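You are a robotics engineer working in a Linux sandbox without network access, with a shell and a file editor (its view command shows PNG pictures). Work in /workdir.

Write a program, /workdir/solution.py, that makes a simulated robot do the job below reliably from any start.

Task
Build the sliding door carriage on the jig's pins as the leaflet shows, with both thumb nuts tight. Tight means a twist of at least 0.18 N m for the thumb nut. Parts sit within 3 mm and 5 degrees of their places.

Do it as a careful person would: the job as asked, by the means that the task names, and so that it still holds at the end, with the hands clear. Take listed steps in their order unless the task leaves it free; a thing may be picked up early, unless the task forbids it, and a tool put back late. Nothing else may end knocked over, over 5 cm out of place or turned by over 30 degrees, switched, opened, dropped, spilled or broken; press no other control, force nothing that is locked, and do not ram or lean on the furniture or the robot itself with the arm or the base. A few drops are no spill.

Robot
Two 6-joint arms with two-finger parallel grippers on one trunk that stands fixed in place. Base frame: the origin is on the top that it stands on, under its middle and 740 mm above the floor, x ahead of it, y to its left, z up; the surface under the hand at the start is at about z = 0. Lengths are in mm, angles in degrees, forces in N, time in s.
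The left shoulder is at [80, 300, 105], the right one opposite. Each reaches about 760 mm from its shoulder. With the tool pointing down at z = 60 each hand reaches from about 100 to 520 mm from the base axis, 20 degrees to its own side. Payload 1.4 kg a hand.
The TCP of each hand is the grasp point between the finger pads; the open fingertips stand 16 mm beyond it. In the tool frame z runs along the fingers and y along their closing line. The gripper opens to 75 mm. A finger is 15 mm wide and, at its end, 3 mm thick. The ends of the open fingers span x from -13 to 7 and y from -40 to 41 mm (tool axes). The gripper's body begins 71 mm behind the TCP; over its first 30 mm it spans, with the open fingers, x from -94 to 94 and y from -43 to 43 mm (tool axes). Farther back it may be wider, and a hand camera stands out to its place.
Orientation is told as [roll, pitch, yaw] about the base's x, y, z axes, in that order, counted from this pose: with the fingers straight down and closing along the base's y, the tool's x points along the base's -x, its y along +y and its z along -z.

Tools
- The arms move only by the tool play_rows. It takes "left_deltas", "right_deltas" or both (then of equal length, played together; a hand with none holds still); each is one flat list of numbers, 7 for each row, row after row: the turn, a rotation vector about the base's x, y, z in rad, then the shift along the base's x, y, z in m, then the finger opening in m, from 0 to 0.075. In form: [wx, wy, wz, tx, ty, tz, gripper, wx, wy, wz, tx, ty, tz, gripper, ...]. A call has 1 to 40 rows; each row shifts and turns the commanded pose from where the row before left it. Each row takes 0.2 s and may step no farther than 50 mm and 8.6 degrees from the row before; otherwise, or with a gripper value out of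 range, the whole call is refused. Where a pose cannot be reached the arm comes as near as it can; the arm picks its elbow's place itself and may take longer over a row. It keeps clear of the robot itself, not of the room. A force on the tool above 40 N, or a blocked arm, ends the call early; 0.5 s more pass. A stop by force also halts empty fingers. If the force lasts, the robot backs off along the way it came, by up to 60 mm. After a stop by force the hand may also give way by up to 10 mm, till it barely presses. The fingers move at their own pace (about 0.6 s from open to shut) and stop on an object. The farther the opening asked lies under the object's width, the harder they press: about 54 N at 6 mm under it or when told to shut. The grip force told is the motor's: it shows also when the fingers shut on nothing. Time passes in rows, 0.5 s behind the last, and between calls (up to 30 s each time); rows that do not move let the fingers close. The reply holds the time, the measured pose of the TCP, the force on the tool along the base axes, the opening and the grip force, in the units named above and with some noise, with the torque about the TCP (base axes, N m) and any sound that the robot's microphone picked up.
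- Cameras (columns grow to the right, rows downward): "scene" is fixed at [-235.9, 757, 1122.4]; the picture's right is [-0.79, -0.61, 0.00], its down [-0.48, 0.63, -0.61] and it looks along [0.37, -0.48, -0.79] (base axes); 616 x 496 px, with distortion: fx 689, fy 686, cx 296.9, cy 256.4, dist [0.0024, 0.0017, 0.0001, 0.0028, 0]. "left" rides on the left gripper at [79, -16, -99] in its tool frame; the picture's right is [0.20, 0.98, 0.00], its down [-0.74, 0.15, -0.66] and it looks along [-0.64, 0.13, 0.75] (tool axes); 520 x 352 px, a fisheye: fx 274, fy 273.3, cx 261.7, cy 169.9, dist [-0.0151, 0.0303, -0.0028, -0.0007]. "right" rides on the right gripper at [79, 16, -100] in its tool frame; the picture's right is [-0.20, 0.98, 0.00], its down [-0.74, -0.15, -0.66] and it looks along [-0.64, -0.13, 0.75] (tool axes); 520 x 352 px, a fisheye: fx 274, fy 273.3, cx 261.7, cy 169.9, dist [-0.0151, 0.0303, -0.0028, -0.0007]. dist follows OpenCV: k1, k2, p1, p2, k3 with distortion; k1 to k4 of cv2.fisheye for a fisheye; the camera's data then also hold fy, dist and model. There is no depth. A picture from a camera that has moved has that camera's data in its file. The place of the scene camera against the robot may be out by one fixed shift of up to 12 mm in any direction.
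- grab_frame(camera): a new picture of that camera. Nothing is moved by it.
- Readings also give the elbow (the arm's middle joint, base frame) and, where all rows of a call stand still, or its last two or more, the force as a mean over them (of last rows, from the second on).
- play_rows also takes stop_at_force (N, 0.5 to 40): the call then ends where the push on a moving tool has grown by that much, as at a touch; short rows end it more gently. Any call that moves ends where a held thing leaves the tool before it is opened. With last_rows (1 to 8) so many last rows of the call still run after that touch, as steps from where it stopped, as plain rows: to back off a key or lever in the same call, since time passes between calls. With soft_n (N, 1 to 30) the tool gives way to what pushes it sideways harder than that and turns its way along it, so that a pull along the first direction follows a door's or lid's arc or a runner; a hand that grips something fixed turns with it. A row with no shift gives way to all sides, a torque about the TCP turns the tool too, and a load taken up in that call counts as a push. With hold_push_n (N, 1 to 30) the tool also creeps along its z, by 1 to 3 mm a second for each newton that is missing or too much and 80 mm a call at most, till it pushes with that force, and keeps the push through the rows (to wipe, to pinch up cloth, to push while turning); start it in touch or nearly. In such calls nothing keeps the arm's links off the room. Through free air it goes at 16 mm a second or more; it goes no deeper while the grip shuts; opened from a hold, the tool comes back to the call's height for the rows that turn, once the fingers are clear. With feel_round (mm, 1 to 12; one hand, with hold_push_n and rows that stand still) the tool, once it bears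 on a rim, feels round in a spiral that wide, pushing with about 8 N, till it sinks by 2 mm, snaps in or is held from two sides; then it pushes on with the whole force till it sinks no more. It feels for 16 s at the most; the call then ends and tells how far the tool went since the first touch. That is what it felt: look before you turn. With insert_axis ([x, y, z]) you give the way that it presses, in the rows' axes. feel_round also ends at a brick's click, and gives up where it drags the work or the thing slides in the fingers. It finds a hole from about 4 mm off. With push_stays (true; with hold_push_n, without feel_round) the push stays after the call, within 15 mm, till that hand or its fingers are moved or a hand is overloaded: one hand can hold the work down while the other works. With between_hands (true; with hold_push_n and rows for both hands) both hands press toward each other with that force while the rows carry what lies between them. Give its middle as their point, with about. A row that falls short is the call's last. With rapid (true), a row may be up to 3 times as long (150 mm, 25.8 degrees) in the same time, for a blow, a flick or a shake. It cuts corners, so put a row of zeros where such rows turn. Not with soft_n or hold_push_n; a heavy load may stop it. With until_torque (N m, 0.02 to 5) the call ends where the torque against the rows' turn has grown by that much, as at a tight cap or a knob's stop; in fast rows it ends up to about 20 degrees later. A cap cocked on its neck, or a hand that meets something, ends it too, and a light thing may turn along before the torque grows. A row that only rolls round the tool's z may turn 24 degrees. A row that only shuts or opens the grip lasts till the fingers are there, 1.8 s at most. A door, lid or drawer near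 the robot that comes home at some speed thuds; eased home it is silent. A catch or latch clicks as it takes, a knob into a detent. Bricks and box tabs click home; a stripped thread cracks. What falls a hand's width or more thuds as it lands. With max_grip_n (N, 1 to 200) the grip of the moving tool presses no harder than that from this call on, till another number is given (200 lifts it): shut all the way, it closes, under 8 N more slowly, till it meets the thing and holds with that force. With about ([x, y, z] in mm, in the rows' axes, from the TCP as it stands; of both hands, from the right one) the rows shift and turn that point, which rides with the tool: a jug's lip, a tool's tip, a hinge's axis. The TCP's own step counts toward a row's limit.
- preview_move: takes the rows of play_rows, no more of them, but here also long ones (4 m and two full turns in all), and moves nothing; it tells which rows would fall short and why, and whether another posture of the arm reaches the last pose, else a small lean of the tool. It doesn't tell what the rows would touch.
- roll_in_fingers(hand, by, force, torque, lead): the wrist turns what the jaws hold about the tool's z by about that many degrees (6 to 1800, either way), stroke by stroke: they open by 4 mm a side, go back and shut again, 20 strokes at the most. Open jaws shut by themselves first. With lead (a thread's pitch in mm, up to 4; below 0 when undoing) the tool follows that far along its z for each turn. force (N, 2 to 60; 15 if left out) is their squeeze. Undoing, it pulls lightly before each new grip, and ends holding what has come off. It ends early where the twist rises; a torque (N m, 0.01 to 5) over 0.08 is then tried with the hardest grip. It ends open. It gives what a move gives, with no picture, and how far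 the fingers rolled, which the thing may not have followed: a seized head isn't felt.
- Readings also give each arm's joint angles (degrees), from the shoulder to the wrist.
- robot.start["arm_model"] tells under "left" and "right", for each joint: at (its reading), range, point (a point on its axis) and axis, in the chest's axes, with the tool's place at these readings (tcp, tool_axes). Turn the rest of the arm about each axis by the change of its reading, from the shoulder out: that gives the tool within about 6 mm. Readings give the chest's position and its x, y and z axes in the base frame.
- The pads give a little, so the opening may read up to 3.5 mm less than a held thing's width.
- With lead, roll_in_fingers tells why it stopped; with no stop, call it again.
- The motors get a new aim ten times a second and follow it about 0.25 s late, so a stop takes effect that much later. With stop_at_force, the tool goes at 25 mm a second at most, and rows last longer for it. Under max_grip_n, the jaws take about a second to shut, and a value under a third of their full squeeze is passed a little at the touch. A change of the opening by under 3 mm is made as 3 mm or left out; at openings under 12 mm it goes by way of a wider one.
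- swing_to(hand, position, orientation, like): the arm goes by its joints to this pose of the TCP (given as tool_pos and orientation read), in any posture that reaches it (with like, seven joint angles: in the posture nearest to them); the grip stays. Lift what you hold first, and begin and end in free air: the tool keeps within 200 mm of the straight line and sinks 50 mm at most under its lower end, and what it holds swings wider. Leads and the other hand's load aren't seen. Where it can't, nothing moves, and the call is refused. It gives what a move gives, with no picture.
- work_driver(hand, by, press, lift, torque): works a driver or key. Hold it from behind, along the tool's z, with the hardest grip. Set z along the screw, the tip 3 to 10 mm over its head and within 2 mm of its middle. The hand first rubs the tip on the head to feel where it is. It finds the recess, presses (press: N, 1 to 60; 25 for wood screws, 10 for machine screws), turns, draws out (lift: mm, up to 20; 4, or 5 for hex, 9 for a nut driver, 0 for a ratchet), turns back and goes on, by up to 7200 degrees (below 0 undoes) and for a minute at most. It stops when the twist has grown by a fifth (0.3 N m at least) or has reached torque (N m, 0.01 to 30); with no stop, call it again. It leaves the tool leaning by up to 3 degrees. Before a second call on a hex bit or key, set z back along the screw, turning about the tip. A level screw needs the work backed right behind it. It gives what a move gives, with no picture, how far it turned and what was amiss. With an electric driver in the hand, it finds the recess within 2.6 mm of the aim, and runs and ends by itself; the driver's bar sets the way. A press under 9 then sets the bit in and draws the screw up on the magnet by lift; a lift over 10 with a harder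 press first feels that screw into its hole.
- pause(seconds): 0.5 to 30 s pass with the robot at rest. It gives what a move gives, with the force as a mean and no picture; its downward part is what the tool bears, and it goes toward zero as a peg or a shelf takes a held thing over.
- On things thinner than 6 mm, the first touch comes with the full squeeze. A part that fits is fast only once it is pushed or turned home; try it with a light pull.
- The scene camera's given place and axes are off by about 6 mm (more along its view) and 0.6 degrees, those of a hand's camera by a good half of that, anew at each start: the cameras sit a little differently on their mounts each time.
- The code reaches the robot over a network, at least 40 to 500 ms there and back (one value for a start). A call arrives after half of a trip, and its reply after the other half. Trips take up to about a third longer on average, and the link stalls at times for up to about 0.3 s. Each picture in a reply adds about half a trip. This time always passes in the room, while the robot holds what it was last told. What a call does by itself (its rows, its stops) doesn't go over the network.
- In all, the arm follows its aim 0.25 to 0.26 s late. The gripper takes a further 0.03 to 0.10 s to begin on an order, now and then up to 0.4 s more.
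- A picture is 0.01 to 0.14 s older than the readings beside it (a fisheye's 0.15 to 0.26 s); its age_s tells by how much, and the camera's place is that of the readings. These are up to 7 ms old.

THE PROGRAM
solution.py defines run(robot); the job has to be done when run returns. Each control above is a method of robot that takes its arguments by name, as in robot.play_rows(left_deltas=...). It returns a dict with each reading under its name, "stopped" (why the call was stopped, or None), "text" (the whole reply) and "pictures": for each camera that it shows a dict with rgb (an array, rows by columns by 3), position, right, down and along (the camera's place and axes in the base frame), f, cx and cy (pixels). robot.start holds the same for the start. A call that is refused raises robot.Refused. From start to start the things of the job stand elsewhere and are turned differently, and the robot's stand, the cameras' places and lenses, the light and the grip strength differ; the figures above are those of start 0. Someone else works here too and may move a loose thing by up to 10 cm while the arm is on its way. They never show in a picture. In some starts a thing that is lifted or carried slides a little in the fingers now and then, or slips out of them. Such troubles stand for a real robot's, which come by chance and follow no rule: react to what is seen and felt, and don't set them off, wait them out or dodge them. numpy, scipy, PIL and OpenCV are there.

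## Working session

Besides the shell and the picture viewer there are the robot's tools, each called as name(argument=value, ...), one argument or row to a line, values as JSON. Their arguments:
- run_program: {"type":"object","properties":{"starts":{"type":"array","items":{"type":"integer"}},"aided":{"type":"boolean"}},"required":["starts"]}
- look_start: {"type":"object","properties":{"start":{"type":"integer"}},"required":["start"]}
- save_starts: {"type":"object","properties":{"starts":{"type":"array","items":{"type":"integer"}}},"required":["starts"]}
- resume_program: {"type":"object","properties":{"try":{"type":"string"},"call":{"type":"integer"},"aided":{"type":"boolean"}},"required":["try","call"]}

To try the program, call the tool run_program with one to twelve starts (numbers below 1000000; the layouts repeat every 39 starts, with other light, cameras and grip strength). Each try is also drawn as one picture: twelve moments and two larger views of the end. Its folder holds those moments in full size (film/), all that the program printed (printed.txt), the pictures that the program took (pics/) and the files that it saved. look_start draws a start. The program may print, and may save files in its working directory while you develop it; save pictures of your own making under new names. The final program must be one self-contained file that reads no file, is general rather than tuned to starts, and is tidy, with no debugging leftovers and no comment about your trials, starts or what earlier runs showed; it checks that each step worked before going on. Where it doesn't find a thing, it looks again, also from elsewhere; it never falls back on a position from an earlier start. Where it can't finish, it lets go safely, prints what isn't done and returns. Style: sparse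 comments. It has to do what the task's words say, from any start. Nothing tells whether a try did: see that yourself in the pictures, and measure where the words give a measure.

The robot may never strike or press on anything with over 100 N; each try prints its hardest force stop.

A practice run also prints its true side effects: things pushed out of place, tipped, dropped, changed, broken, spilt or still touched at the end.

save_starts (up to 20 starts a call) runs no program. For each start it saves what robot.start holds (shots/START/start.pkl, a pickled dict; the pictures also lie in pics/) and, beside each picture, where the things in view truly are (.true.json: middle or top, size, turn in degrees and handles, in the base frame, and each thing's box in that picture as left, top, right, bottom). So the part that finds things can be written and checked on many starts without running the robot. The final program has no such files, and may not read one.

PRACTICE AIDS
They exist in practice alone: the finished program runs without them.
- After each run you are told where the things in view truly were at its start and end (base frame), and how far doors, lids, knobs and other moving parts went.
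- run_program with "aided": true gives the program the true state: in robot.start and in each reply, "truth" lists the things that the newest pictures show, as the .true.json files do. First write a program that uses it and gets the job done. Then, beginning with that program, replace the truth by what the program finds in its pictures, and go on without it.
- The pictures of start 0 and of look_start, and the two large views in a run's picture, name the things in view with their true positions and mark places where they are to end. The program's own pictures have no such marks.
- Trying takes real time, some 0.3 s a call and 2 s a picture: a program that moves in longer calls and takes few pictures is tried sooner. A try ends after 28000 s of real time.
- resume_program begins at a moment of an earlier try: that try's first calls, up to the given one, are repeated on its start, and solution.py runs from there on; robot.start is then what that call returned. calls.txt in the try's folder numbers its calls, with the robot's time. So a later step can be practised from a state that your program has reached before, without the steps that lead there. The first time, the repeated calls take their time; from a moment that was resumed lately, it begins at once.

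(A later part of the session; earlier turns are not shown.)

```bash
cd /workdir && cat src/g_arm.py src/f_hand.py src/c_chain.py; cat t41.py; cat exp/dev.py
```

```text
# ---------------------------------------------------------------- arms

PLAY = spread(0.12, 0.15, 0.5, 0.5)


def beads(a, b, radius, count):
    return np.c_[np.linspace(a, b, count), np.full(count, radius)]


POLE = np.vstack([beads((0, 0, 10), (0, 0, 70), 50, 3), beads((-4, 0, 90), (-169, 0, 545), 30, 18),
                  beads((-140, 0, 620), (-130, 0, 680), 90, 2)])
HAND = np.vstack([beads((-55, -12, -92), (-55, 12, -92), 40, 2), beads((-10, -22, -88), (-10, 22, -88), 25, 3),
                  beads((10, 0, -110), (62, 0, -112), 14, 4), [(82, 0, -104, 27), (-44, 0, -135, 42)]])


def balls(P, radii=0.0):
    return np.concatenate([P, np.broadcast_to(np.reshape(radii, (-1, 1)), P.shape[:-1] + (1,))], -1)


def finger_balls(T, opening):
    return balls(apply(T, np.concatenate(fingers(FINGER, opening), -2)))


def lowest(B):
    return (B[..., 2] - B[..., 3]).min(-1)


class Arm:
    """One arm: where it truly is, and how to move it there."""

    def __init__(self, robot, belief, name):
        start = robot.start
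        self.robot, self.name, self.side = robot, name, 1 if name == "left" else -1
        self.chain = chain = Chain(start["arm_model"][name], np.array(start["chest position"]))
        self.joints = Joints(belief, Link(belief, None, shift(*chain.base), spread(0.3, 0.3, 13, 10)), chain)
        self.flange = Link(belief, self.joints, np.eye(4), spread(0.3, 0.3, 1.5, 1.5))
        self.tool = Link(belief, self.flange, np.eye(4), PLAY)
        p = chain.points
        self.bulk = [(0, beads(chain.base + 25 * EZ, p[1], (42, 50, 54), 3)), (1, beads(p[1], p[2], 45, 7)),
                     (2, beads(p[2], p[2] + 40 * EZ, 62, 2)), (2, beads(p[2] + 40 * EZ, p[3], 45, 7)),
                     (3, beads(p[3], chain.wrist, 55, 3)), (4, beads(chain.wrist, p[5], 45, 2))]
        self.held, self.held_width, self.opening, self.reading = None, 0.0, 75.0, np.eye(4)
        self.read(start)
        self.aim = self.reading
        self.lens = Picture(start["pictures"][name])
        mount = calibrate_mount(self.lens, inv(self.reading) @ self.lens.T, self.width)
        hide_fingers(self.lens, mount, 0)
        self.camera = Link(belief, self.tool, mount, np.zeros(6))
        _, J, S = belief.relate(None, self.tool)
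        belief.update(J, S, np.zeros(6), np.diag([0, 0, 0, 1, 1, 1]) / 6 ** 2)

    def read(self, reply):
        R = Rotation.from_euler("xyz", reply[self.name + "_orientation"], degrees=True).as_matrix()
        T = pose(R, reply[self.name + "_tool_pos"]) @ DOWN
        moved = twist(inv(self.reading) @ T)
        way = norm(moved[3:]) + 200 * norm(moved[:3])
        keep = np.exp(-max(way - 0.7, 0) / 60) * (0.8 if way > 1.2 else 1)
        self.tool.T = between(np.eye(4), self.tool.T, keep)
        self.tool.belief.fade(self.tool.slot, keep, (1 - keep ** 2) * PLAY)
        self.reading, self.joints.read = T, self.chain.solve(T)
        self.width, self.clock = reply[self.name + "_gripper_width"], reply["time"]
        self.force = np.array(reply[self.name + "_ft_force"])
        self.torque = np.array(reply[self.name + "_torque"])

    def pose(self):
        return self.tool.pose()

    def unlearn(self):
        """Opens what has been learnt of the arm's errors to doubt again."""
        self.joints.loosen(Joints.ERRORS / 4)
        self.joints.parent.loosen(spread(0.1, 0.1, 4, 4))
        self.flange.loosen(spread(0.1, 0.1, 1, 1))

    def solve(self, T):
        """The joint readings that truly put the tool at T."""
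        T = inv(self.joints.ground()) @ T @ inv(self.flange.T @ self.tool.T)
        return self.chain.solve(T) - self.joints.offsets

    def room(self, q):
        return np.minimum(self.chain.room(q), self.chain.room(q + self.joints.offsets) + 2)

    def place(self, q):
        """The tool's true pose at these joint readings."""
        return (self.joints.ground() @ self.chain.tool(q + self.joints.offsets)
                @ self.flange.T @ self.tool.T)

    def spheres(self, q):
        """The arm's bulk as rows of x, y, z and radius."""
        links = self.joints.ground() @ self.chain.links(q + self.joints.offsets)
        parts = [(links[..., i, :, :], b) for i, b in self.bulk] + [(self.place(q), HAND)]
        return np.concatenate([balls(apply(T, b[:, :3]), b[:, 3]) for T, b in parts], -2)

    def hand(self, q, opening=None):
        """The same for the hand alone, with its fingers and what they hold."""
        T, opening = self.place(q), self.opening if opening is None else opening
        parts = [balls(apply(T, HAND[:, :3]), HAND[:, 3]), finger_balls(T, opening)[..., ::3, :]]
        if self.held:
            parts.append(balls(apply(T @ self.held.T, thin(self.held.shape.skin, 150))))
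        return np.concatenate(parts, -2)

    def posture(self, swing, out, up, tilt=0.0, yaw=0.0):
        """Joint readings for a tool that far out and up, leaning outward by tilt."""
        return self.solve(shift(*self.chain.base) @ turn(EZ, swing) @ shift(out, 0, up)
                          @ turn(EY, -rad(tilt)) @ turn(EZ, rad(yaw)) @ DOWN)

    def bearing(self, p):
        d = p[..., :2] - self.chain.base[:2]
        return np.arctan2(d[..., 1], d[..., 0]), norm(d, axis=-1)

    def strain(self, T, rise):
        """How awkward the tool poses are, with a straight way up from them; inf out of reach."""
        q = self.solve(T)
        room = np.minimum(self.room(q), self.room(self.solve(shift(z=rise) @ T)))
        return np.where(room > 1.5, ramp(room, 9, 1.5) + 0.07 * q[..., 5] ** 2, np.inf)

    def rows(self, poses):
        path = np.concatenate([[self.aim], poses])
        steps = difference(path[:-1], path[1:]) / (1, 1, 1, 1000, 1000, 1000)
        return np.c_[steps, np.full(len(steps), self.opening / 1000)]

    def allows(self, path):
        """Whether the robot would follow these postures."""
        rows = self.rows(self.chain.tool(thin(path[::-1], 20)[::-1]))
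        return "short" not in self.robot.preview_move(**{self.name + "_deltas": rows.ravel().tolist()})["text"]

    def play(self, poses, **options):
        """Sends the aim through poses; gives why it was stopped, if it was."""
        rows = self.rows(poses)
        for first in range(0, len(rows), 40):
            deltas = {self.name + "_deltas": rows[first:first + 40].ravel().tolist()}
            reply = self.robot.play_rows(**deltas, **options)
            self.read(reply)
            if reply["stopped"] or "out of reach" in reply["text"]:
                self.aim = self.reading
                return reply["stopped"] or "out of reach"
        self.aim = poses[-1]

    def move(self, poses):
        if reason := self.play(poses):
            raise Trouble(f"the {self.name} arm was stopped: {reason}")

    def glide(self, postures, pace=1.0):
        """Follows postures from the present one, starting and ending gently."""
        q = densify(np.vstack([self.chain.solve(self.aim), postures]), 0.03)
        T = self.chain.tool(q)
        steps = difference(T[:-1], T[1:])
        way = np.r_[0, np.cumsum(np.max([norm(steps[:, :3], axis=1) / 0.14, norm(steps[:, 3:], axis=1) / 45,
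                                         np.abs(np.diff(q[:, 2])) / 0.14], 0))]
        t = np.linspace(0, 1, int(1.5 * way[-1] / pace) + 4)[1:]
        at = np.r_[t * t * (3 - 2 * t), 1] * way[-1]
        self.move(self.chain.tool(np.transpose([np.interp(at, way, joint) for joint in q.T])))
        self.aim = between(self.aim, self.reading, 0.4)

    def toward(self, T, stride=8.0):
        """Aims that move the tool by as much as it is away from T; a slight turn is left out."""
        way = difference(self.reading, self.chain.tool(self.solve(T)))
        way[:3] *= norm(way[:3]) > rad(0.9)
        count = int(max(norm(way[:3]) / 0.05, norm(way[3:]) / stride)) + 1
        steps = np.outer(np.arange(1, count + 1) / count, way)
        return pose(rot(steps[:, :3]) @ self.aim[:3, :3], self.aim[:3, 3] + steps[:, 3:])

    def descend(self, T, tolerance):
        """Closes in on T from above, in ever shorter steps; gives False if something bears the hand up."""
        for _ in range(12):
            miss = difference(self.pose(), T)
            height, aside = -miss[5], norm(miss[3:5])
            if height < 0.7 and aside < tolerance and norm(miss[:3]) < rad(1.5):
                break
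            if self.reading[2, 3] - self.aim[2, 3] > (10 if self.force[2] > 6 else 20):
                return height < 2
            rest = 0 if height < 4 else min(height, max(0.25 * height, 2 * aside))
            self.move(self.toward(shift(z=min(height, 0) + rest) @ T))
        return True

    def wiggle(self, radius):
        angles = span(0, 2 * np.pi, 0.8)
        self.move([*shift(radius * np.cos(angles), radius * np.sin(angles)) @ self.aim, self.aim])

    def grip(self, opening):
        self.opening = opening
        self.move([self.aim] * 2)

    def snapshot(self):
        """A picture from the hand once it is still; the arm can sway on without its readings showing it."""
        data = self.robot.grab_frame(camera=self.name)["pictures"][self.name]
        for seconds in (0.5, 1, 1.3, 1.7, 2, 2.4):
            self.read(self.robot.pause(seconds=seconds))
            last, data = data, self.robot.grab_frame(camera=self.name)["pictures"][self.name]
            if drift(last, data) < 2:
                break
        return data

    def holds(self):
        return self.held is not None and self.width > self.held_width - 3.5


# ---------------------------------------------------------------- the hand's own shape

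# Points of a finger in the tool's frame, y counted outward from the pad.
FINGER_EDGES = np.array([
    [(5.38, 2.79, 16.61), (5.65, 7.51, -11.03)], [(5.65, 7.51, -11.03), (5.48, 24.42, -51.18)],
    [(-6.88, -0.14, 15.11), (-52.32, 2.48, -35.8)], [(5.0, 0.16, 16.06), (5.38, 2.79, 16.61)],
    [(5.0, 0.16, 16.06), (-6.88, -0.14, 15.11)]])
FINGER_HULLS = [
    np.array([(5, 0, 16), (5.4, 2.8, 16.6), (-7, 0, 15), (-7, 2.8, 15),
              (5.6, 7.5, -11), (5.6, 0, -11), (-30, 1, -11), (-30, 5, -11)]),
    np.array([(5.6, 7.5, -11), (5.6, 0, -11), (-30, 1, -11), (-30, 5, -11), (5.5, 24.4, -51),
              (5.5, 25, -68), (5.5, 0, -68), (-75, 3, -62), (-65, 20, -68)])]


FINGER = np.array([(x, y, z) for z in np.r_[span(16, -11, 5), span(-21, -68, 12)]
                   for x in span(5.5, 0.89 * z - 21, 5 if z > -12 else 12)
                   for y in (0, np.interp(z, (-51, -11, 16), (24, 7.5, 3)))])


def fingers(P, opening):
    return [(P + np.multiply.outer(opening, [EY / 2])) * (1, side, 1) for side in BOTH]


def hide_fingers(picture, mount, opening):
    for hull in FINGER_HULLS:
        for P in fingers((hull[:, None] + hull).reshape(-1, 3) / 2, opening):
            picture.cover(apply(inv(mount), P), 2)
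    picture.cover(apply(inv(mount), grid([-60, 8], span(-46, 46, 16), [-68, -110])), 3)


def calibrate_mount(picture, mount, opening):
    """Finds the camera's true place on the hand from the outline of the fingers."""
    counts = (10, 12, 20, 2, 2)
    P = np.vstack([np.linspace(a, b, k + 2)[1:-1] for (a, b), k in zip(FINGER_EDGES, counts)])
    tangents = np.repeat(unit(FINGER_EDGES[:, 1] - FINGER_EDGES[:, 0]), counts, 0)
    P, tangents = np.vstack(fingers(P, opening)), np.vstack(fingers(tangents, 0))
    T0 = inv(mount)
    A = adjoint(mount)
    S = A @ np.diag(spread(0.25, 0.25, 4, 4)) @ A.T
    _, n, _ = picture.trace(T0, P, tangents)
    trials = pose(t=grid(*[span(-12, 12, 1.0)] * 3)) @ T0
    T = trials[piecewise(lambda T: picture.lookup(picture.ridges(1.5), picture.project(apply(T, P)),
                                                  0, (direction(n),)).sum(1), trials).argmax()]
    for reach in (3, 2, 2, 1.5, 1.5):
        uv, n, _ = picture.trace(T, P, tangents)
        offset, contrast = picture.find_edges(uv, n, reach)
        J = np.einsum("ni,nia->na", n, picture.sensitivity(T, P))
        w = 4 * ramp(contrast, 5, 30) / (1 + (3 * offset / reach) ** 2)
        T = T @ nudge(np.linalg.solve(S @ J.T @ (J * w[:, None]) + np.eye(6),
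                                      S @ J.T @ (w * offset) - twist(inv(T0) @ T)))
    return inv(T)


# ---------------------------------------------------------------- kinematics

class Chain:
    """An arm's six joints: a swing, three parallel pitches, a side tilt and a roll."""

    def __init__(self, model, chest):
        real = [i for i, (lo, hi) in enumerate(model["range"]) if hi > lo]
        self.zero, self.limits = rad(model["at"])[real], rad(model["range"])[real]
        self.points = np.array(model["point"], float)[real] + chest
        self.axes = unit(np.array(model["axis"], float)[real])
        self.home = pose(orthonormal(np.transpose(model["tool_axes"])), model["tcp"] + chest)
        self.base = self.points[0] * (1, 1, 0)
        normal, tilt, roll = self.axes[3:]
        self.wrist = self.points[4] + tilt * ((self.points[5] - self.points[4]) @ tilt)
        self.radial = np.cross(normal, EZ)
        self.basis = orthonormal(np.transpose([tilt, normal, np.cross(tilt, normal)]))
        local = self.basis.T @ roll
        self.roll_sign = np.sign(local[2])
        self.tilt_zero = np.arctan(-local[1] / local[2])
        plane = np.vstack([self.points[1:4], self.wrist]) - self.base
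        self.plane = plane[:, 2] + 1j * (plane @ self.radial)
        upper, fore = np.diff(self.plane[:3])
        self.straight = self.zero[2] - np.angle(fore / upper)

    def links(self, q):
        """How each link has moved from the model's posture."""
        R = rot((np.asarray(q) - self.zero)[..., None] * self.axes)
        T = pose(R, self.points - (R @ self.points[..., None])[..., 0])
        for i in range(1, 6):
            T[..., i, :, :] = T[..., i - 1, :, :] @ T[..., i, :, :]
        return T

    def tool(self, q):
        return self.links(q)[..., 5, :, :] @ self.home

    def jacobian(self, q):
        T = self.links(q)
        axes = (T[:, :3, :3] @ self.axes[..., None])[..., 0]
        return np.hstack([axes, np.cross(apply(T, self.points[:, None])[:, 0], axes)]).T

    def solve(self, T):
        """Joint angles for tool poses; the arm is stretched out toward those beyond its reach."""
        M = T.reshape(-1, 4, 4) @ inv(self.home)
        w = apply(M, self.wrist[None])[:, 0] - self.base
        out = np.hypot(w[:, 0], w[:, 1])
        aside = np.arcsin(np.clip((self.wrist - self.base) @ self.axes[3] / out, -1, 1))
        swing = wrap(np.arctan2(w[:, 1], w[:, 0]) - aside - np.arctan2(*self.radial[1::-1]))
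        R = rot(np.outer(-swing, EZ)) @ M[:, :3, :3]
        R = self.basis.T @ R @ self.basis @ rot(EX * self.tilt_zero)
        pitch = np.arctan2(R[:, 0, 2], R[:, 2, 2])
        tilt = np.arcsin(np.clip(-R[:, 1, 2], -1, 1)) - self.tilt_zero
        roll = np.arctan2(R[:, 1, 0], R[:, 1, 1]) * self.roll_sign
        shoulder, elbow, knuckle, wrist = self.plane
        upper, fore = elbow - shoulder, knuckle - elbow
        reach = w[:, 2] + 1j * out * np.cos(aside) - (wrist - knuckle) * np.exp(1j * pitch) - shoulder
        cos = (np.abs(reach) ** 2 - abs(upper) ** 2 - abs(fore) ** 2) / (2 * abs(upper * fore))
        bend = np.arccos(np.clip(cos, -1, 1))
        flex = bend - np.angle(fore / upper)
        lift = np.angle(reach / (upper + fore * np.exp(1j * flex)))
        q = self.zero + np.stack([swing * self.axes[0, 2], lift, flex,
                                  wrap(pitch - lift - flex), tilt, roll], 1)
        q[:, 0] = wrap(q[:, 0] - self.limits[0].mean()) + self.limits[0].mean()
        return q.reshape(T.shape[:-2] + (6,))

    def room(self, q):
        """By how many degrees the joints stay inside their limits and short of full stretch."""
        room = np.minimum(q - self.limits[:, 0], self.limits[:, 1] - q).min(-1)
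        return deg(np.minimum(room, (q[..., 2] - self.straight) / 3 - rad(2)))


from lib import *
w=cp('020_start38',101)
for t in w.things:
    if t.parent is None or t.kind in('rests','leaflet'): print(t.kind,t.pose()[:3,3].round(),round(deg(heading(t.pose()))),t.sure,end='; ')
print()
for arm,p in ((w.arms[1],np.array([761,-47,14.9])),(w.arms[0],np.array([702,125,18.8]))):
  swing,out=arm.bearing(p); print(arm.name,out)
  for opening in (0,40,75):
    for tilt in (45,50,55,60,65,70,75):
        row=[]
        for roll in (-110,-90,-65,-40,0,40,65,90,110):
            R=turn(EZ,swing)@turn(EY,-rad(tilt))@turn(EZ,rad(roll))@DOWN
            tips=apply(R,np.vstack(fingers(FINGER[FINGER[:,2]>15],opening))); low=tips[tips[:,2]<tips[:,2].min()+1].mean(0)
            rs=span(-120,40,2); T=shift(*(p-low+np.outer(rs,[np.cos(swing),np.sin(swing),0])).T)@R
            ok=arm.room(arm.solve(T))>1.5
            if not ok.any(): row.append('     -     '); continue
            k=np.flatnonzero(ok)[-1]; q=arm.solve(T[k]); B=np.vstack([arm.spheres(q)[3:],finger_balls(T[k],opening)])
            row.append('%4d %3d %3d'%(rs[k],lowest(B),w.gap(B,w.loose('wheel')+w.loose('bush'))))
        if opening!=40 and (arm.name=='right' and tilt>=55 or arm.name=='left' and tilt<=55 and opening==75): print(opening,tilt,'|'.join(row))


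# ======== development wrapper
import pickle,sys,types,time,os,traceback,io
np.set_printoptions(linewidth=200,suppress=True,precision=2)
_m=types.ModuleType('sol'); sys.modules['sol']=_m
for _k,_v in list(globals().items()):
    if isinstance(_v,type) and _v.__module__==Trouble.__dict__.get('_om',Belief.__dict__.get('_om',__name__)) or _k in('Seat','Choice'): setattr(_m,_k,_v)
for _k,_v in vars(_m).items():
    if isinstance(_v,type): _v.__module__='sol'
KIND={'carriage frame':'frame','axle bush':'bush','grooved door wheel':'wheel','anti-jump block':'block','end buffer':'buffer','track wiper':'wiper','cover bar':'bar','thumb nut':'nut','leaflet':'leaflet'}
class Proxy:
    def __init__(s,r): s.r=r; s.start=r.start; s.Refused=r.Refused; s.n=0; s.t=r.start['time']; s.f=open('log.txt','w'); s.npic=0; s.truth=r.start.get('truth'); s.last=r.start
    def log(s,*a): print('%4d %5.0f %4.0f'%(s.n,s.t,time.process_time()),*a,file=s.f,flush=True)
    def __getattr__(s,k):
        f=getattr(s.r,k)
        def g(**kw):
            r=f(**kw); s.n+=1; s.t=r.get('time',s.t); s.truth=r.get('truth',s.truth); s.npic+=k=='grab_frame'
            if 'time' in r: s.last=r
            if s.t>LIMIT[0]: raise RuntimeError('time limit')
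            if r['stopped'] or 'short' in r['text'] or 'out of reach' in r['text']: s.log('   STOP',k,r['stopped'],[l[:200] for l in r['text'].split('\n') if 'reach' in l or 'short' in l])
            snd=[l for l in r['text'].split('\n') if 'sound' in l or 'heard' in l]
            if snd: s.log('   SOUND',snd)
            return r
        return g
R=None; LIMIT=[2700]
def _draw(w,p,s=1.5):
    a=p.rgb[...,::-1].copy(); a[p.hidden>0]=a[p.hidden>0]*.8+[40,0,30]
    a=cv2.resize(a.clip(0,255).astype(np.uint8),None,fx=s,fy=s,interpolation=cv2.INTER_CUBIC)
    for t in w.things:
        T=inv(p.camera.pose())@t.pose(); E=w.sight(p,t.shape,T,t).edges(T)
        for u,v in p.project(apply(T,E[:,0])): cv2.circle(a,(int(((u+.5)*s-.5)*8),int(((v+.5)*s-.5)*8)),5,(0,255,0) if w.seen.get(t) else (0,0,255),-1,cv2.LINE_AA,3)
    return cv2.rotate(a,cv2.ROTATE_180) if p.fisheye else a
def _wrap(C,name,after=None,before=None):
    f=getattr(C,name)
    def g(s,*a,**k):
        if before: before(s,*a,**k)
        r=f(s,*a,**k)
        if after: after(s,r,*a,**k)
        return r
    setattr(C,name,g)
def _look(w,p,arm=None,data=None):
    R.log('look',arm.name[0] if arm else 's',' '.join('%s:%.2f'%(t.kind[:3],v) for t,v in w.seen.items() if v is not None),'held %s'%(np.r_[deg(difference(arm.held.T0,arm.held.T)[:3]),difference(arm.held.T0,arm.held.T)[3:]]) if arm and arm.held and hasattr(arm.held,'T0') else '')
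    cv2.imwrite('L%04d.jpg'%R.n,_draw(w,p))
_wrap(World,'look',_look)
import gzip
class _P(pickle.Pickler):
    def persistent_id(s,o):
        if isinstance(o,Shape): return [k for k,v in SHAPES.items() if v is o][0]
        if isinstance(o,Proxy): return 'R'
class _U(pickle.Unpickler):
    def persistent_load(s,k): return R if k=='R' else SHAPES[k]
def dump(o,f):
    with gzip.open(f,'wb',1) as g: _P(g).dump(o)
def _prep(w,data,arm=None):
    for a in w.arms: a.lens._ridges={}; a.lens.rgb=a.lens.light=None
    dump((w,arm,{k:v for k,v in data.items() if k!='rgb'}),'W%04d.gz'%R.n)
_wrap(World,'prepare',before=_prep)
_wrap(World,'plant',lambda w,r,k,p,T:R.log('  plant',k,[t.pose()[:3,3].round() for t in w.every(k)][-1],'%.0f'%deg(heading(w.every(k)[-1].pose())),'' if w.every(k)[-1].sure else '?'))
_wrap(World,'forget',before=lambda w,t:R.log('  forget',t.kind,t.pose()[:3,3].round(),t.doubts))
_wrap(Planner,'choices',lambda w,r,k,seats:R.log('plan',k,*(['%.2f'%r[0].cost,r[0].arm.name,r[0].thing.pose()[:3,3].round(1),'tilt %.0f w%.0f/%.0f'%(deg(lean(r[0].grasp)),r[0].width,r[0].opening),'seat' if r[0].seat.parent else 'RELAY',r[0].seat.T[:3,3].round()] if r else ['none'])))
_wrap(World,'plant_fallen',lambda w,r,k,p,T:R.log('  FALLEN',k,w.things[-1].pose()[:3,3].round(),'up',w.things[-1].pose()[:3,2],w.seen[w.things[-1]]))
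_wrap(World,'any_way',lambda w,r,p,k,pl,*a:R.log('  any',k,pl[:3,3].round(),'%.2f'%r[0],'up',(p.camera.pose()@r[1])[:3,2]))
def _t0(w,arm):
    if not hasattr(arm.held,'T0') or arm.held.T0_for is not arm.held.parent: arm.held.T0=arm.held.T.copy(); arm.held.T0_for=arm.held.parent
_wrap(Job,'check_load',before=_t0)
def _grip(a,r,o):
    R.log('  grip %.1f -> %.1f'%(o,a.width),a.force,R.last[a.name+'_grasp_force'])
    if a.held: a.held.T0_for=None
_wrap(Arm,'grip',_grip)
TARGET=[None]; LAST=[None]
def _play(a,r,poses,**k):
    if TARGET[0] and a.held: R.log('    at',difference(TARGET[0](0),a.pose())[3:],'lag',difference(a.aim,a.reading)[3:],'F',a.force,'w',a.width,len(poses))
_wrap(Arm,'play',_play)
_wrap(Job,'insert',before=lambda w,arm,t,m:(R.log('insert',arm.held.kind,m),TARGET.__setitem__(0,t)))
_wrap(Job,'free',before=lambda w,a:TARGET.__setitem__(0,None))
_wrap(Job,'press_home',lambda w,r,*a:(TARGET.__setitem__(0,None),R.log('homed %.1f'%r)),lambda w,arm,t:(R.log('home'),TARGET.__setitem__(0,t)))
_wrap(Arm,'descend',lambda a,r,T,tol:R.log('  descended',deg(difference(T,a.pose())[:3]),difference(T,a.pose())[3:]))
_wrap(Job,'put',lambda w,r,a,s:R.log('PUT',LAST[0].kind,LAST[0].T[:3,3],'tilt %.1f yaw %.1f'%(deg(lean(LAST[0].T)),deg(heading(LAST[0].T)))),lambda w,a,s:LAST.__setitem__(0,a.held))
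def checkpoint(w,tag):
    dump(w,'cp_%d.gz'%R.n); R.log('CHECKPOINT',tag)
_wrap(Job,'tighten',lambda w,r,n:R.log('TIGHT',[t.T[:3,3] for t in w.every('nut')]),lambda w,k:checkpoint(w,'tighten'))
_wrap(Planner,'strokes',lambda w,r,n:R.log('strokes',r[0].name,len(r[1])*7,'tilt %.0f'%deg(lean(r[1][0]))))
_wrap(Arm,'move',lambda a,r,p:a.torque[2]>.15 and a.opening==20 and not a.held and R.log('   torque',a.torque,a.force))
_wrap(World,'better_fit',lambda w,r,p,t,*a:r is not None and R.log('  REFIT',t.kind,deg(r[:3]),r[3:]))
_print=print
def print(*a,**k):
    if not k and R: R.log('PRINT',*a)
    _print(*a,**k)
_wrap(Job,'step',before=lambda w,k:checkpoint(w,k))
RESUME=None
_run=run
def run(robot):
    global R
    R=Proxy(robot)
    try:
        if RESUME:
            w=_U(gzip.open(RESUME[0])).load(); R.n=int(RESUME[0].split('_')[-1][:-3]); RESUME[1](w)
        else: _run(R)
    except Exception:
        R.log(traceback.format_exc()); print(traceback.format_exc()[-600:])
    R.log('END pics',R.npic)
_drift=drift
def drift(a,b):
    d=_drift(a,b); DR.append(d); return d
DR=[]
def _snap(a,r):
    if len(DR)>1: R.log('  SWAY',np.array(DR))
    ALLDR.append(DR[0]); np.save('drift.npy',ALLDR); DR.clear()
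ALLDR=[]
_wrap(Arm,'snapshot',_snap)
```

```bash
cd /workdir && cat src/h_world.py
```

```text
# ---------------------------------------------------------------- what stands where

TABLE = (-300, 850), (-800, 800)
LEANING = turn(EX, rad(60))
# How many there are of each kind, and the rating from which a fit is believed.
PARTS = {"jig": (1, 1.35), "frame": (1, 1.55), "bar": (1, 1.62), "block": (1, 1.55), "wiper": (1, 1.25),
         "buffer": (1, 1.4), "wheel": (2, 1.55), "nut": (2, 1.25), "bush": (2, 1.0)}
ORDER = [*PARTS, "rests", "leaflet"]
# The turns about x and y, in degrees, by which a part may tip over when it falls.
TIPPED = {"bush": [(0, 103)], "wheel": [(0, 90)], "nut": [(0, 90), (0, 180)],
          "block": [(0, 90), (0, -90), (-90, 0), (180, 0)], "wiper": [(90, 0), (0, 90), (0, -90)],
          "buffer": [(90, 0), (0, -90)]}


def lying(kind, across):
    """How little is known of a thing on the table; the long ones may lie on their rests."""
    if kind in ("frame", "bar"):
        return spread(4, across, across, 4)
    return spread(0.1, 0 if kind in ROUND else across * (0.5 if kind == "jig" else 2), across, 0.1)


def in_grip(T, pivot, skew, aside, down):
    """Covariance of a part at T in the tool: it is held square to the pads but may swing or sink."""
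    closing, middle = T[1, :3], apply(inv(T), 10 * EZ)
    swing = rad(pivot) * np.r_[closing, np.cross(middle, closing)]
    across = aside * np.r_[0, 0, 0, np.cross(closing, EZ)]
    return np.outer(swing, swing) + np.outer(across, across) + np.diag(spread(skew, skew, 0.4 * aside, down))


class Plan:
    """A picture redrawn as seen from straight above."""

    CELL, HEIGHT, PAD = 2.5, 14.0, 70

    def __init__(self, picture, world, level=0.0):
        self.picture, self.eye, self.level = picture, picture.camera.pose()[:3, 3] - level * EZ, level
        xs, ys = (np.arange(lo, hi, self.CELL) for lo, hi in TABLE)
        plane = grid(ys, xs, [level + self.HEIGHT]).reshape(len(ys), len(xs), 3)[..., [1, 0, 2]]
        seen = world.visible(picture, picture.camera.pose(), plane[::2, ::2], ["leaflet"])
        seen = np.kron(seen, np.ones((2, 2), bool))
        x, y, w, h = cv2.boundingRect(seen.astype(np.uint8))
        crop = np.s_[y:y + max(h, 1), x:x + max(w, 1)]
        self.plane, self.seen = plane[crop], seen[crop]
        self.uv = picture.project(apply(inv(picture.camera.pose()), self.plane))
        self.lines = ridges(picture.resample(picture.rgb, self.uv), 1.2) * self.seen

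    def colour(self, name):
        return np.where(self.seen, self.picture.resample(self.picture.colour(name), self.uv), np.float32(0.15))

    def scan(self, kind, count, bare=0.25):
        """The likeliest places of a kind of thing, by colour and outline, with some bare table around."""
        shape = SHAPES[kind]
        key = next(iter(shape.patches))
        height = np.median(shape.patches[key][:, 2])
        colours = {name: self.colour(name) for name in shape.patches}
        stride = 1 + int(shape.radius / 28)
        strength = cv2.blur(colours[key], (2 * stride + 1,) * 2)[::stride, ::stride]
        cells = np.argsort(-strength, None)[:min(4000, (strength > 0.25).sum())]
        i, j = np.multiply(np.unravel_index(cells, strength.shape), stride)
        width = self.seen.shape[1] + 2 * self.PAD
        cells = ((i + self.PAD) * width + j + self.PAD)[:, None]
        colours = {name: np.pad(c, self.PAD, constant_values=0.15).ravel() for name, c in colours.items()}
        table = np.pad(self.colour("table"), self.PAD, constant_values=0.15).ravel()
        lines = np.pad(self.lines, [(0, 0)] + [(self.PAD,) * 2] * 2).reshape(8, -1)
        rim = shape.edges[(np.abs(shape.edges[:, 0, 2] - height) < 3) & (shape.edges[:, 1, 2] == 0)]
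        rim = rim[::1 + len(rim) // 120]
        around = grid(*[span(-shape.radius - 25, shape.radius + 25, 4)] * 2, [2.0])
        around = around[np.abs(shape.distance(around) - 11) < 6]

        def under(T, P, most=60):
            return cells + np.round(apply(T, P[::1 + len(P) // most]) / self.CELL).astype(int) @ (1, width, 0)

        def rate(T):
            layers = direction(apply(T, np.cross(EZ, rim[:, 1])))
            return (sum(colours[name][under(T, P)].mean(1) * (1 if name == key else 0.25)
                        for name, P in shape.patches.items()) - colours[key][under(T, around)].mean(1)
                    + lines[layers, under(T, rim[:, 0], 999)].mean(1) * (2 if kind == "jig" else 0.7))

        yaws = [0.0] if kind in ROUND else span(0, 2 * np.pi, min(0.3, 10 / shape.radius))[1:]
        scores = np.array([rate(T) for T in turn(EZ, yaws)])
        best = scores.max(0)
        places = self.eye + (self.plane[i, j] - self.eye) * (self.eye[2] - height) / (self.eye[2] - self.HEIGHT)
        for _ in range(count):
            if best.max(initial=0) < 0.2:
                return
            k = best.argmax()
            T = turn(EZ, yaws[scores[:, k].argmax()])
            if table[under(T, around)[k]].mean() >= bare:
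                yield shift(*places[k, :2], self.level) @ T
            best[norm(places - places[k], axis=1) < max(25, shape.radius / 2)] = 0


class World:
    def __init__(self, robot):
        self.robot, self.belief = robot, Belief()
        self.arms = [Arm(robot, self.belief, name) for name in ("left", "right")]
        scene = Picture(robot.start["pictures"]["scene"])
        self.scene = Link(self.belief, None, scene.T, spread(0.5, 0.5, 7, 9))
        self.things, self.seen, self.decoys, self.fallen = [], {}, [], {}
        cells = grid(*(span(lo, hi, 22) for lo, hi in TABLE), [7.0])
        out = np.min([arm.bearing(cells)[1] for arm in self.arms], 0)
        likely = ramp(out, 50, 120) * ramp(out, 800, 450) * (0.05 + 0.95 * ramp(cells[:, 0], 0, 150))
        self.cells, self.unseen = cells[likely > 0], likely[likely > 0]

    def loose(self, kind=None):
        return [t for t in self.things if kind in (None, t.kind) and t.parent is None and t.kind != "jig"]

    def every(self, kind):
        return [t for t in self.things if t.kind == kind]

    def add(self, kind, T, variances, parent=None):
        self.things.append(Thing(self.belief, kind, T, variances, parent))
        return self.things[-1]

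    def gap(self, B, skip=()):
        """For each set of balls, the least gap to the things, up to 30 mm."""
        gaps = np.full(B.shape[:-1], 30.0)
        for thing in self.things:
            if thing not in skip:
                P, skin = apply(inv(thing.pose()), B[..., :3]), thing.shape.skin
                out = np.maximum(skin.min(0) - P, P - skin.max(0))
                near = np.maximum(np.maximum(out[..., 0], out[..., 1]), out[..., 2]) < B[..., 3] + 30
                gaps[near] = np.minimum(gaps[near], thing.shape.distance(P[near]) - B[..., 3][near])
        return gaps.min(-1)

    def prepare(self, data, arm=None):
        """Makes a picture ready for use: the robot is masked out of it."""
        picture = Picture(data)
        if arm:
            hide_fingers(picture, arm.camera.T, arm.width)
        picture.camera = arm.camera if arm else self.scene
        bulk = [POLE] + [a.spheres(a.joints.read)[:-len(HAND) - 5 if a is arm else None] for a in self.arms]
        ring = turn(EZ, span(0, 2 * np.pi, 0.6))[:, :3, 0]
        view = inv(picture.camera.pose())
        for *centre, radius in np.vstack(bulk):
            c = apply(view, centre)
            if c[2] > -0.3 * norm(c) and norm(c) > 1.3 * radius:
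                across = unit(np.cross(c, EX + 0.1 * EY))
                picture.cover(c + radius * ring[:, :2] @ [across, np.cross(unit(c), across)], 3)
        for a in self.arms:
            if a is not arm:
                for P in fingers(np.vstack(FINGER_HULLS), a.width):
                    X = apply(view @ a.pose(), P)
                    if X[:, 2].min() > 0:
                        picture.cover(X, 4)
        return picture

    def visible(self, picture, eye, P, screens):
        """Which points a camera at eye sees past the things of some kinds."""
        X = apply(inv(eye), P)
        seen = picture.clear(picture.project(X)) & (norm(X, axis=-1) < (2.6 if picture.fisheye else 3) * picture.f[0])
        for thing in self.things:
            if thing.kind in screens:
                view = inv(thing.pose())
                seen[seen] = ~thing.shape.hides(apply(view, P[seen]), apply(view, eye[:3, 3]))
        return seen

    def coverage(self, picture, eye):
        """How well a camera at eye makes out a small part at each place on the table."""
        sharpness = ramp(picture.f[0] / norm(self.cells - eye[:3, 3], axis=1), 0.4, 0.9)
        return sharpness * self.visible(picture, eye, self.cells, ["leaflet", "jig"])

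    def sight(self, picture, shape, T, skip=None):
        """A fitter for a shape at about T, which knows what stands in front of it."""
        view, c, others = inv(picture.camera.pose()), apply(T, shape.centre), []
        for other in self.things:
            To = view @ other.pose()
            co = apply(To, other.shape.centre)
            if other is not skip and norm(co - c * np.clip(co @ c / (c @ c), 0, 1)) < (
                    shape.radius + other.shape.radius):
                others.append((other.shape, To))
        return Sight(picture, shape, others)

    def observe(self, picture, thing):
        """Fits one thing to the picture and learns from it. Gives None if it is not in view."""
        for last in (False, True):
            T, J, S = self.belief.relate(picture.camera, thing)
            S = S + Sight.FLOOR * (400 if thing.kind == "leaflet" else 1)
            sight = self.sight(picture, thing.shape, T, thing)
            if sight.size(T) < 7 or sight.share(T) < 0.2:
                return None
            fit, information, support = sight.fit(T, S)
            change = twist(inv(T) @ fit)
            rating = support + min(sight.colouring(fit, fit), 0.5) / 2
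            if rating < 0.53 or change @ np.linalg.solve(S, change) > 30:
                thing.doubts += sight.size(T) > 10 and sight.share(T) > 0.6
                return 0.0
            if last or norm(change[:3]) < 0.015 and norm(change[3:]) < 3:
                self.belief.update(J, S, change, information)
                thing.doubts = 0
                thing.sure |= sight.size(T) > (9 if picture.fisheye else 12)
                return support
            self.belief.update(J, S, change)

    def better_fit(self, picture, thing, slack, sticky=True):
        """The change of pose, within some slack, by which a thing fits the picture clearly better; or None."""
        T, _, S = self.belief.relate(picture.camera, thing)
        S, sight = S + Sight.FLOOR, self.sight(picture, thing.shape, T, thing)
        if sight.share(T) < 0.2:
            return None
        near, _, support = sight.fit(T, S)
        if support < 0.87:
            far, _, better = sight.refine(T, S + slack, sight.search(T, S + slack), 5)
            if better > support + 0.1 and (not sticky or better > 0.7 and sight.disparity(near, far) > 2):
                return twist(inv(T) @ far)

    def reconsider(self, picture, arm, thing):
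        """Allows for a held part having slid, or for the jig or the frame having been misjudged."""
        if thing.kind == "jig":
            if (change := self.better_fit(picture, thing, np.diag(spread(1.5, 1.5, 4, 4)))) is not None:
                arm.unlearn()
                _, J, S = self.belief.relate(picture.camera, thing)
                self.belief.update(J, S + Sight.FLOOR, change)
        elif (held := thing is arm.held) or thing.kind == "frame":
            slack = in_grip(thing.T, 7, 0.7, 0.8, 4.5) if held else np.diag(spread(1, 1.5, 2.5, 2.5))
            if (change := self.better_fit(picture, thing, slack, not held)) is not None:
                thing.loosen(slack)
                thing.correct(change)

    def look(self, arm=None, data=None):
        """Takes a picture, checks what is known against it and searches it for what is missing."""
        data = arm.snapshot() if arm else data or self.robot.grab_frame(camera="scene")["pictures"]["scene"]
        picture = self.prepare(data, arm)
        self.seen = {}
        for thing in sorted(self.things, key=lambda t: ORDER.index(t.kind)):
            if arm:
                self.reconsider(picture, arm, thing)
            self.seen[thing] = self.observe(picture, thing)
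        for thing in self.loose():
            twin = any(t is not thing and norm(difference(t.pose(), thing.pose())[3:]) < 15
                       for t in self.every(thing.kind))
            if thing.doubts > thing.sure or twin:
                self.forget(thing)
        self.unseen *= 1 - 0.85 * self.coverage(picture, picture.camera.pose())
        self.discover(picture)
        self.things = [t for t in self.things if t.sure or t.kind not in PARTS or self.missing(t.kind)]
        return picture

    def attend(self, T, reach, weight):
        """Marks the table around a place as worth a look."""
        near = norm(self.cells[:, :2] - T[:2, 3], axis=1)
        self.unseen = np.maximum(self.unseen, weight * np.exp(-(near / reach) ** 2))

    def forget(self, thing):
        if thing in self.things:
            self.things.remove(thing)
            self.attend(thing.pose(), 110, 6 * thing.sure)

    def lose(self, thing):
        """Notes that a part has fallen from where it was last known."""
        self.fallen[thing.kind] = thing.pose()[:2, 3]
        self.forget(thing)

    def dismiss(self, thing):
        """Forgets what cannot be taken, and keeps it from being found again for now."""
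        self.decoys.append((thing.kind, thing.pose()[:2, 3]))
        self.forget(thing)

    def missing(self, kind):
        return max(PARTS[kind][0] - sum(t.sure for t in self.every(kind)), 0)

    def discover(self, picture):
        if not any(picture.fisheye or (self.seen[t] or 0) > 0.85 for t in self.every("leaflet")):
            self.find_leaflet(picture)
        view, plan = inv(picture.camera.pose()), None
        for kind in [k for k in PARTS if self.missing(k)]:
            plan = plan or Plan(picture, self)
            fits = [self.either_way(picture, kind, view @ place)
                    for place in plan.scan(kind, self.missing(kind) + 2) if self.vacant(kind, place)]
            for rating, T in sorted(fits, key=lambda f: -f[0])[:self.missing(kind)]:
                if rating > PARTS[kind][1]:
                    self.plant(kind, picture, T)
            if kind in self.fallen and picture.fisheye and self.missing(kind):
                self.hunt(picture, kind)

    def vacant(self, kind, place, kinds=PARTS.keys() | {"leaflet"}):
        """Whether no known thing of these kinds accounts for what shows at this place."""
        if any(k == kind and norm(p - place[:2, 3]) < 25 for k, p in self.decoys):
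            return False
        return all(t.shape.distance(apply(inv(t.pose()) @ place, SHAPES[kind].centre))
                   > (15 if t.kind == kind else -2) for t in self.things if t.kind in kinds)

    def rated_fit(self, picture, kind, T, S, skip):
        sight = self.sight(picture, SHAPES[kind], T, skip)
        T, _, support = sight.fit(T, S + Sight.FLOOR)
        whole = ramp(sight.share(T), 0.1, 0.5 if kind == "jig" else 0.75)
        return (support + sight.colouring(T, T)) * (0.5 + 0.5 * whole), T

    def either_way(self, picture, kind, T, skip=None):
        """Rating and pose of the better fit of a thing at about T, as it is or turned round."""
        middle = shift(*next(iter(SHAPES[kind].patches.values())).mean(0)[:2])
        turns = middle @ turn(EZ, [0] if kind in ROUND + ("bar",) else [0, np.pi]) @ inv(middle)
        return max((self.rated_fit(picture, kind, T, np.diag(lying(kind, 4)), skip) for T in T @ turns),
                   key=lambda f: f[0])

    def hunt(self, picture, kind):
        """Looks for a fallen part in any attitude, on the table or on top of other things."""
        shape, eye, places = SHAPES[kind], picture.camera.pose()[:3, 3], []
        for level in (10,) if kind in TIPPED else (0, 20, 45):
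            for place in Plan(picture, self, level).scan(kind, 4 if kind in TIPPED else 2, 0):
                place = self.landed(picture, shape, place)
                near = norm(place[:2, 3] - self.fallen[kind]) < 220 and norm(place[:3, 3] - eye) < 20 * shape.radius
                if near and self.vacant(kind, place, [kind]):
                    places.append(place)
        rating, T = max((self.any_way(picture, kind, place) for place in places), key=lambda f: f[0], default=(0, 0))
        if rating > max(PARTS[kind][1] - 0.1, 1.1):
            self.plant_fallen(kind, picture, T)
        elif rating > max(PARTS[kind][1] - 0.35, 0.95):
            self.attend(picture.camera.pose() @ T, 40, 8)

    def any_way(self, picture, kind, place, skip=None):
        """Rating and pose of the best fit of a fallen part near a place, however it lies."""
        shape, fits = SHAPES[kind], []
        for roll, pitch in rad([(0, 0), *TIPPED.get(kind, [])]):
            count = 1 if kind in ROUND and pitch % np.pi == 0 else 12 if kind in TIPPED else 2
            for yaw in heading(place) + np.arange(count) * 2 * np.pi / count:
                T = shift(*apply(place, shape.centre)) @ turn(EZ, yaw) @ turn(EY, pitch) @ turn(EX, roll)
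                T = self.landed(picture, shape, T @ shift(*-shape.centre), skip)
                S = self.askew(kind, T, skip)
                rating, T = self.rated_fit(picture, kind, inv(picture.camera.pose()) @ T, S, skip)
                fits.append((rating + (0.1 if pitch > 3 else -0.08 * bool(roll or pitch)), T))
        return max(fits, key=lambda f: f[0])

    def landed(self, picture, shape, T, skip=None):
        """The lowest pose along the line of sight at which the shape is not sunk into anything."""
        ray = picture.camera.pose()[:3, 3] - apply(T, shape.centre)
        T = pose(t=np.outer(span(0, 70, 2) - apply(T, shape.skin)[:, 2].min(), ray / ray[2])) @ T
        gaps = self.gap(balls(apply(T, thin(shape.skin, 150)))[..., None, :], [skip])
        return T[((gaps < -1.5).mean(1) < 0.04).argmax()]

    def askew(self, kind, T, skip=None):
        """Covariance of a fallen part at about T: it may lean on what is near it."""
        shape = SHAPES[kind]
        near = self.gap(balls(apply(T, shape.skin)), [skip]) < 12
        yaw = 0 if kind in ROUND and lean(T) < 1 else 12 if kind in TIPPED else 5
        A = adjoint(inv(T) @ shift(*apply(T, shape.centre)))
        return A @ np.diag(spread(12 if near else 1.5, yaw, 2 + shape.radius / 10, 5 if near else 0.7)) @ A.T

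    def find_leaflet(self, picture):
        """Tries every place on the table for a printed sheet that leans back."""
        shape, view = SHAPES["leaflet"], inv(picture.camera.pose())
        sheets = view @ flat(*grid(span(50, 800, 25), span(-600, 600, 25), span(0, 2 * np.pi, 0.17)[1:]).T) @ LEANING
        sheets = sheets[inv(sheets)[:, 2, 3] > 100]
        busy = cv2.dilate(cv2.blur(picture.ridges(1.2).max(0), (15, 15)), np.ones((9, 9)))
        printed = cv2.blur(picture.colour("paper"), (7, 7)) * ramp(busy, 0.05, 0.2)
        inside = grid(span(-195, 195, 56), span(12, 290, 56), [0])
        beside = np.vstack([grid([-245, 245], span(20, 290, 55), [0]), grid(span(-190, 190, 64), [330], [0])])
        before = apply(inv(LEANING), grid(span(-190, 190, 48), [-25], [0]))

        def level(image, poses, P, unseen):
            return piecewise(lambda T: picture.lookup(image, picture.project(apply(T, P)), unseen).mean(1), poses)

        score = (level(printed, sheets, inside, 0.3) - 0.6 * level(printed, sheets, beside, 0.2)
                 + 0.3 * level(picture.colour("table"), sheets, before, 0.5))
        sight, A, fits = Sight(picture, shape), adjoint(inv(LEANING)), []
        for _ in range(50):
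            best = sheets[score.argmax()]
            T, _, support = sight.fit(best, A @ np.diag(spread(0.7, 6, 22, 8)) @ A.T)
            if support > 0.8 and np.abs(sight.edges(T)[:, 1, :2]).sum(0).min() > 14:
                fits.append((support + min(level(printed, T[None], inside, 0.45)[0], 0.48), T))
            score[norm(twist(inv(best) @ sheets) * [0, 150, 150, 1, 1, 1], axis=1) < 50] = -1
        rating, T = max(fits, key=lambda f: f[0], default=(0, None))
        if rating > (1.36 if picture.fisheye else 1.25):
            self.things = [t for t in self.things if t.kind != "leaflet"]
            self.plant("leaflet", picture, T)

    def plant(self, kind, picture, T):
        """Enters a thing that the picture shows at T."""
        T = picture.camera.pose() @ T
        if kind == "leaflet":
            T = T @ inv(LEANING)
            foot = Link(self.belief, None, flat(*T[:2, 3], heading(T)), spread(0.1, 3, 25, 1))
            thing = self.add(kind, LEANING, spread(0.3, 0.1, 0.1, 1), foot)
        else:
            eye = picture.camera.pose()[:3, 3]
            c = apply(T, SHAPES[kind].centre)
            p = T[:3, 3] + (c - eye) * T[2, 3] / (eye[2] - c[2])
            thing = self.add(kind, flat(*p[:2], heading(T)), lying(kind, 12))
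            thing.fallen = kind in self.fallen
        self.seen[thing] = self.observe(picture, thing)
        if kind == "jig":
            thing.sure = True
            self.add("rests", np.eye(4), spread(0, 2, 6, 0), thing)
        if not thing.sure:
            self.attend(thing.pose(), 30, 12)

    def plant_fallen(self, kind, picture, T):
        T = picture.camera.pose() @ T
        S = self.askew(kind, T)
        thing = self.add(kind, T, S)
        thing.fallen = True
        self.seen[thing] = self.observe(picture, thing)
```

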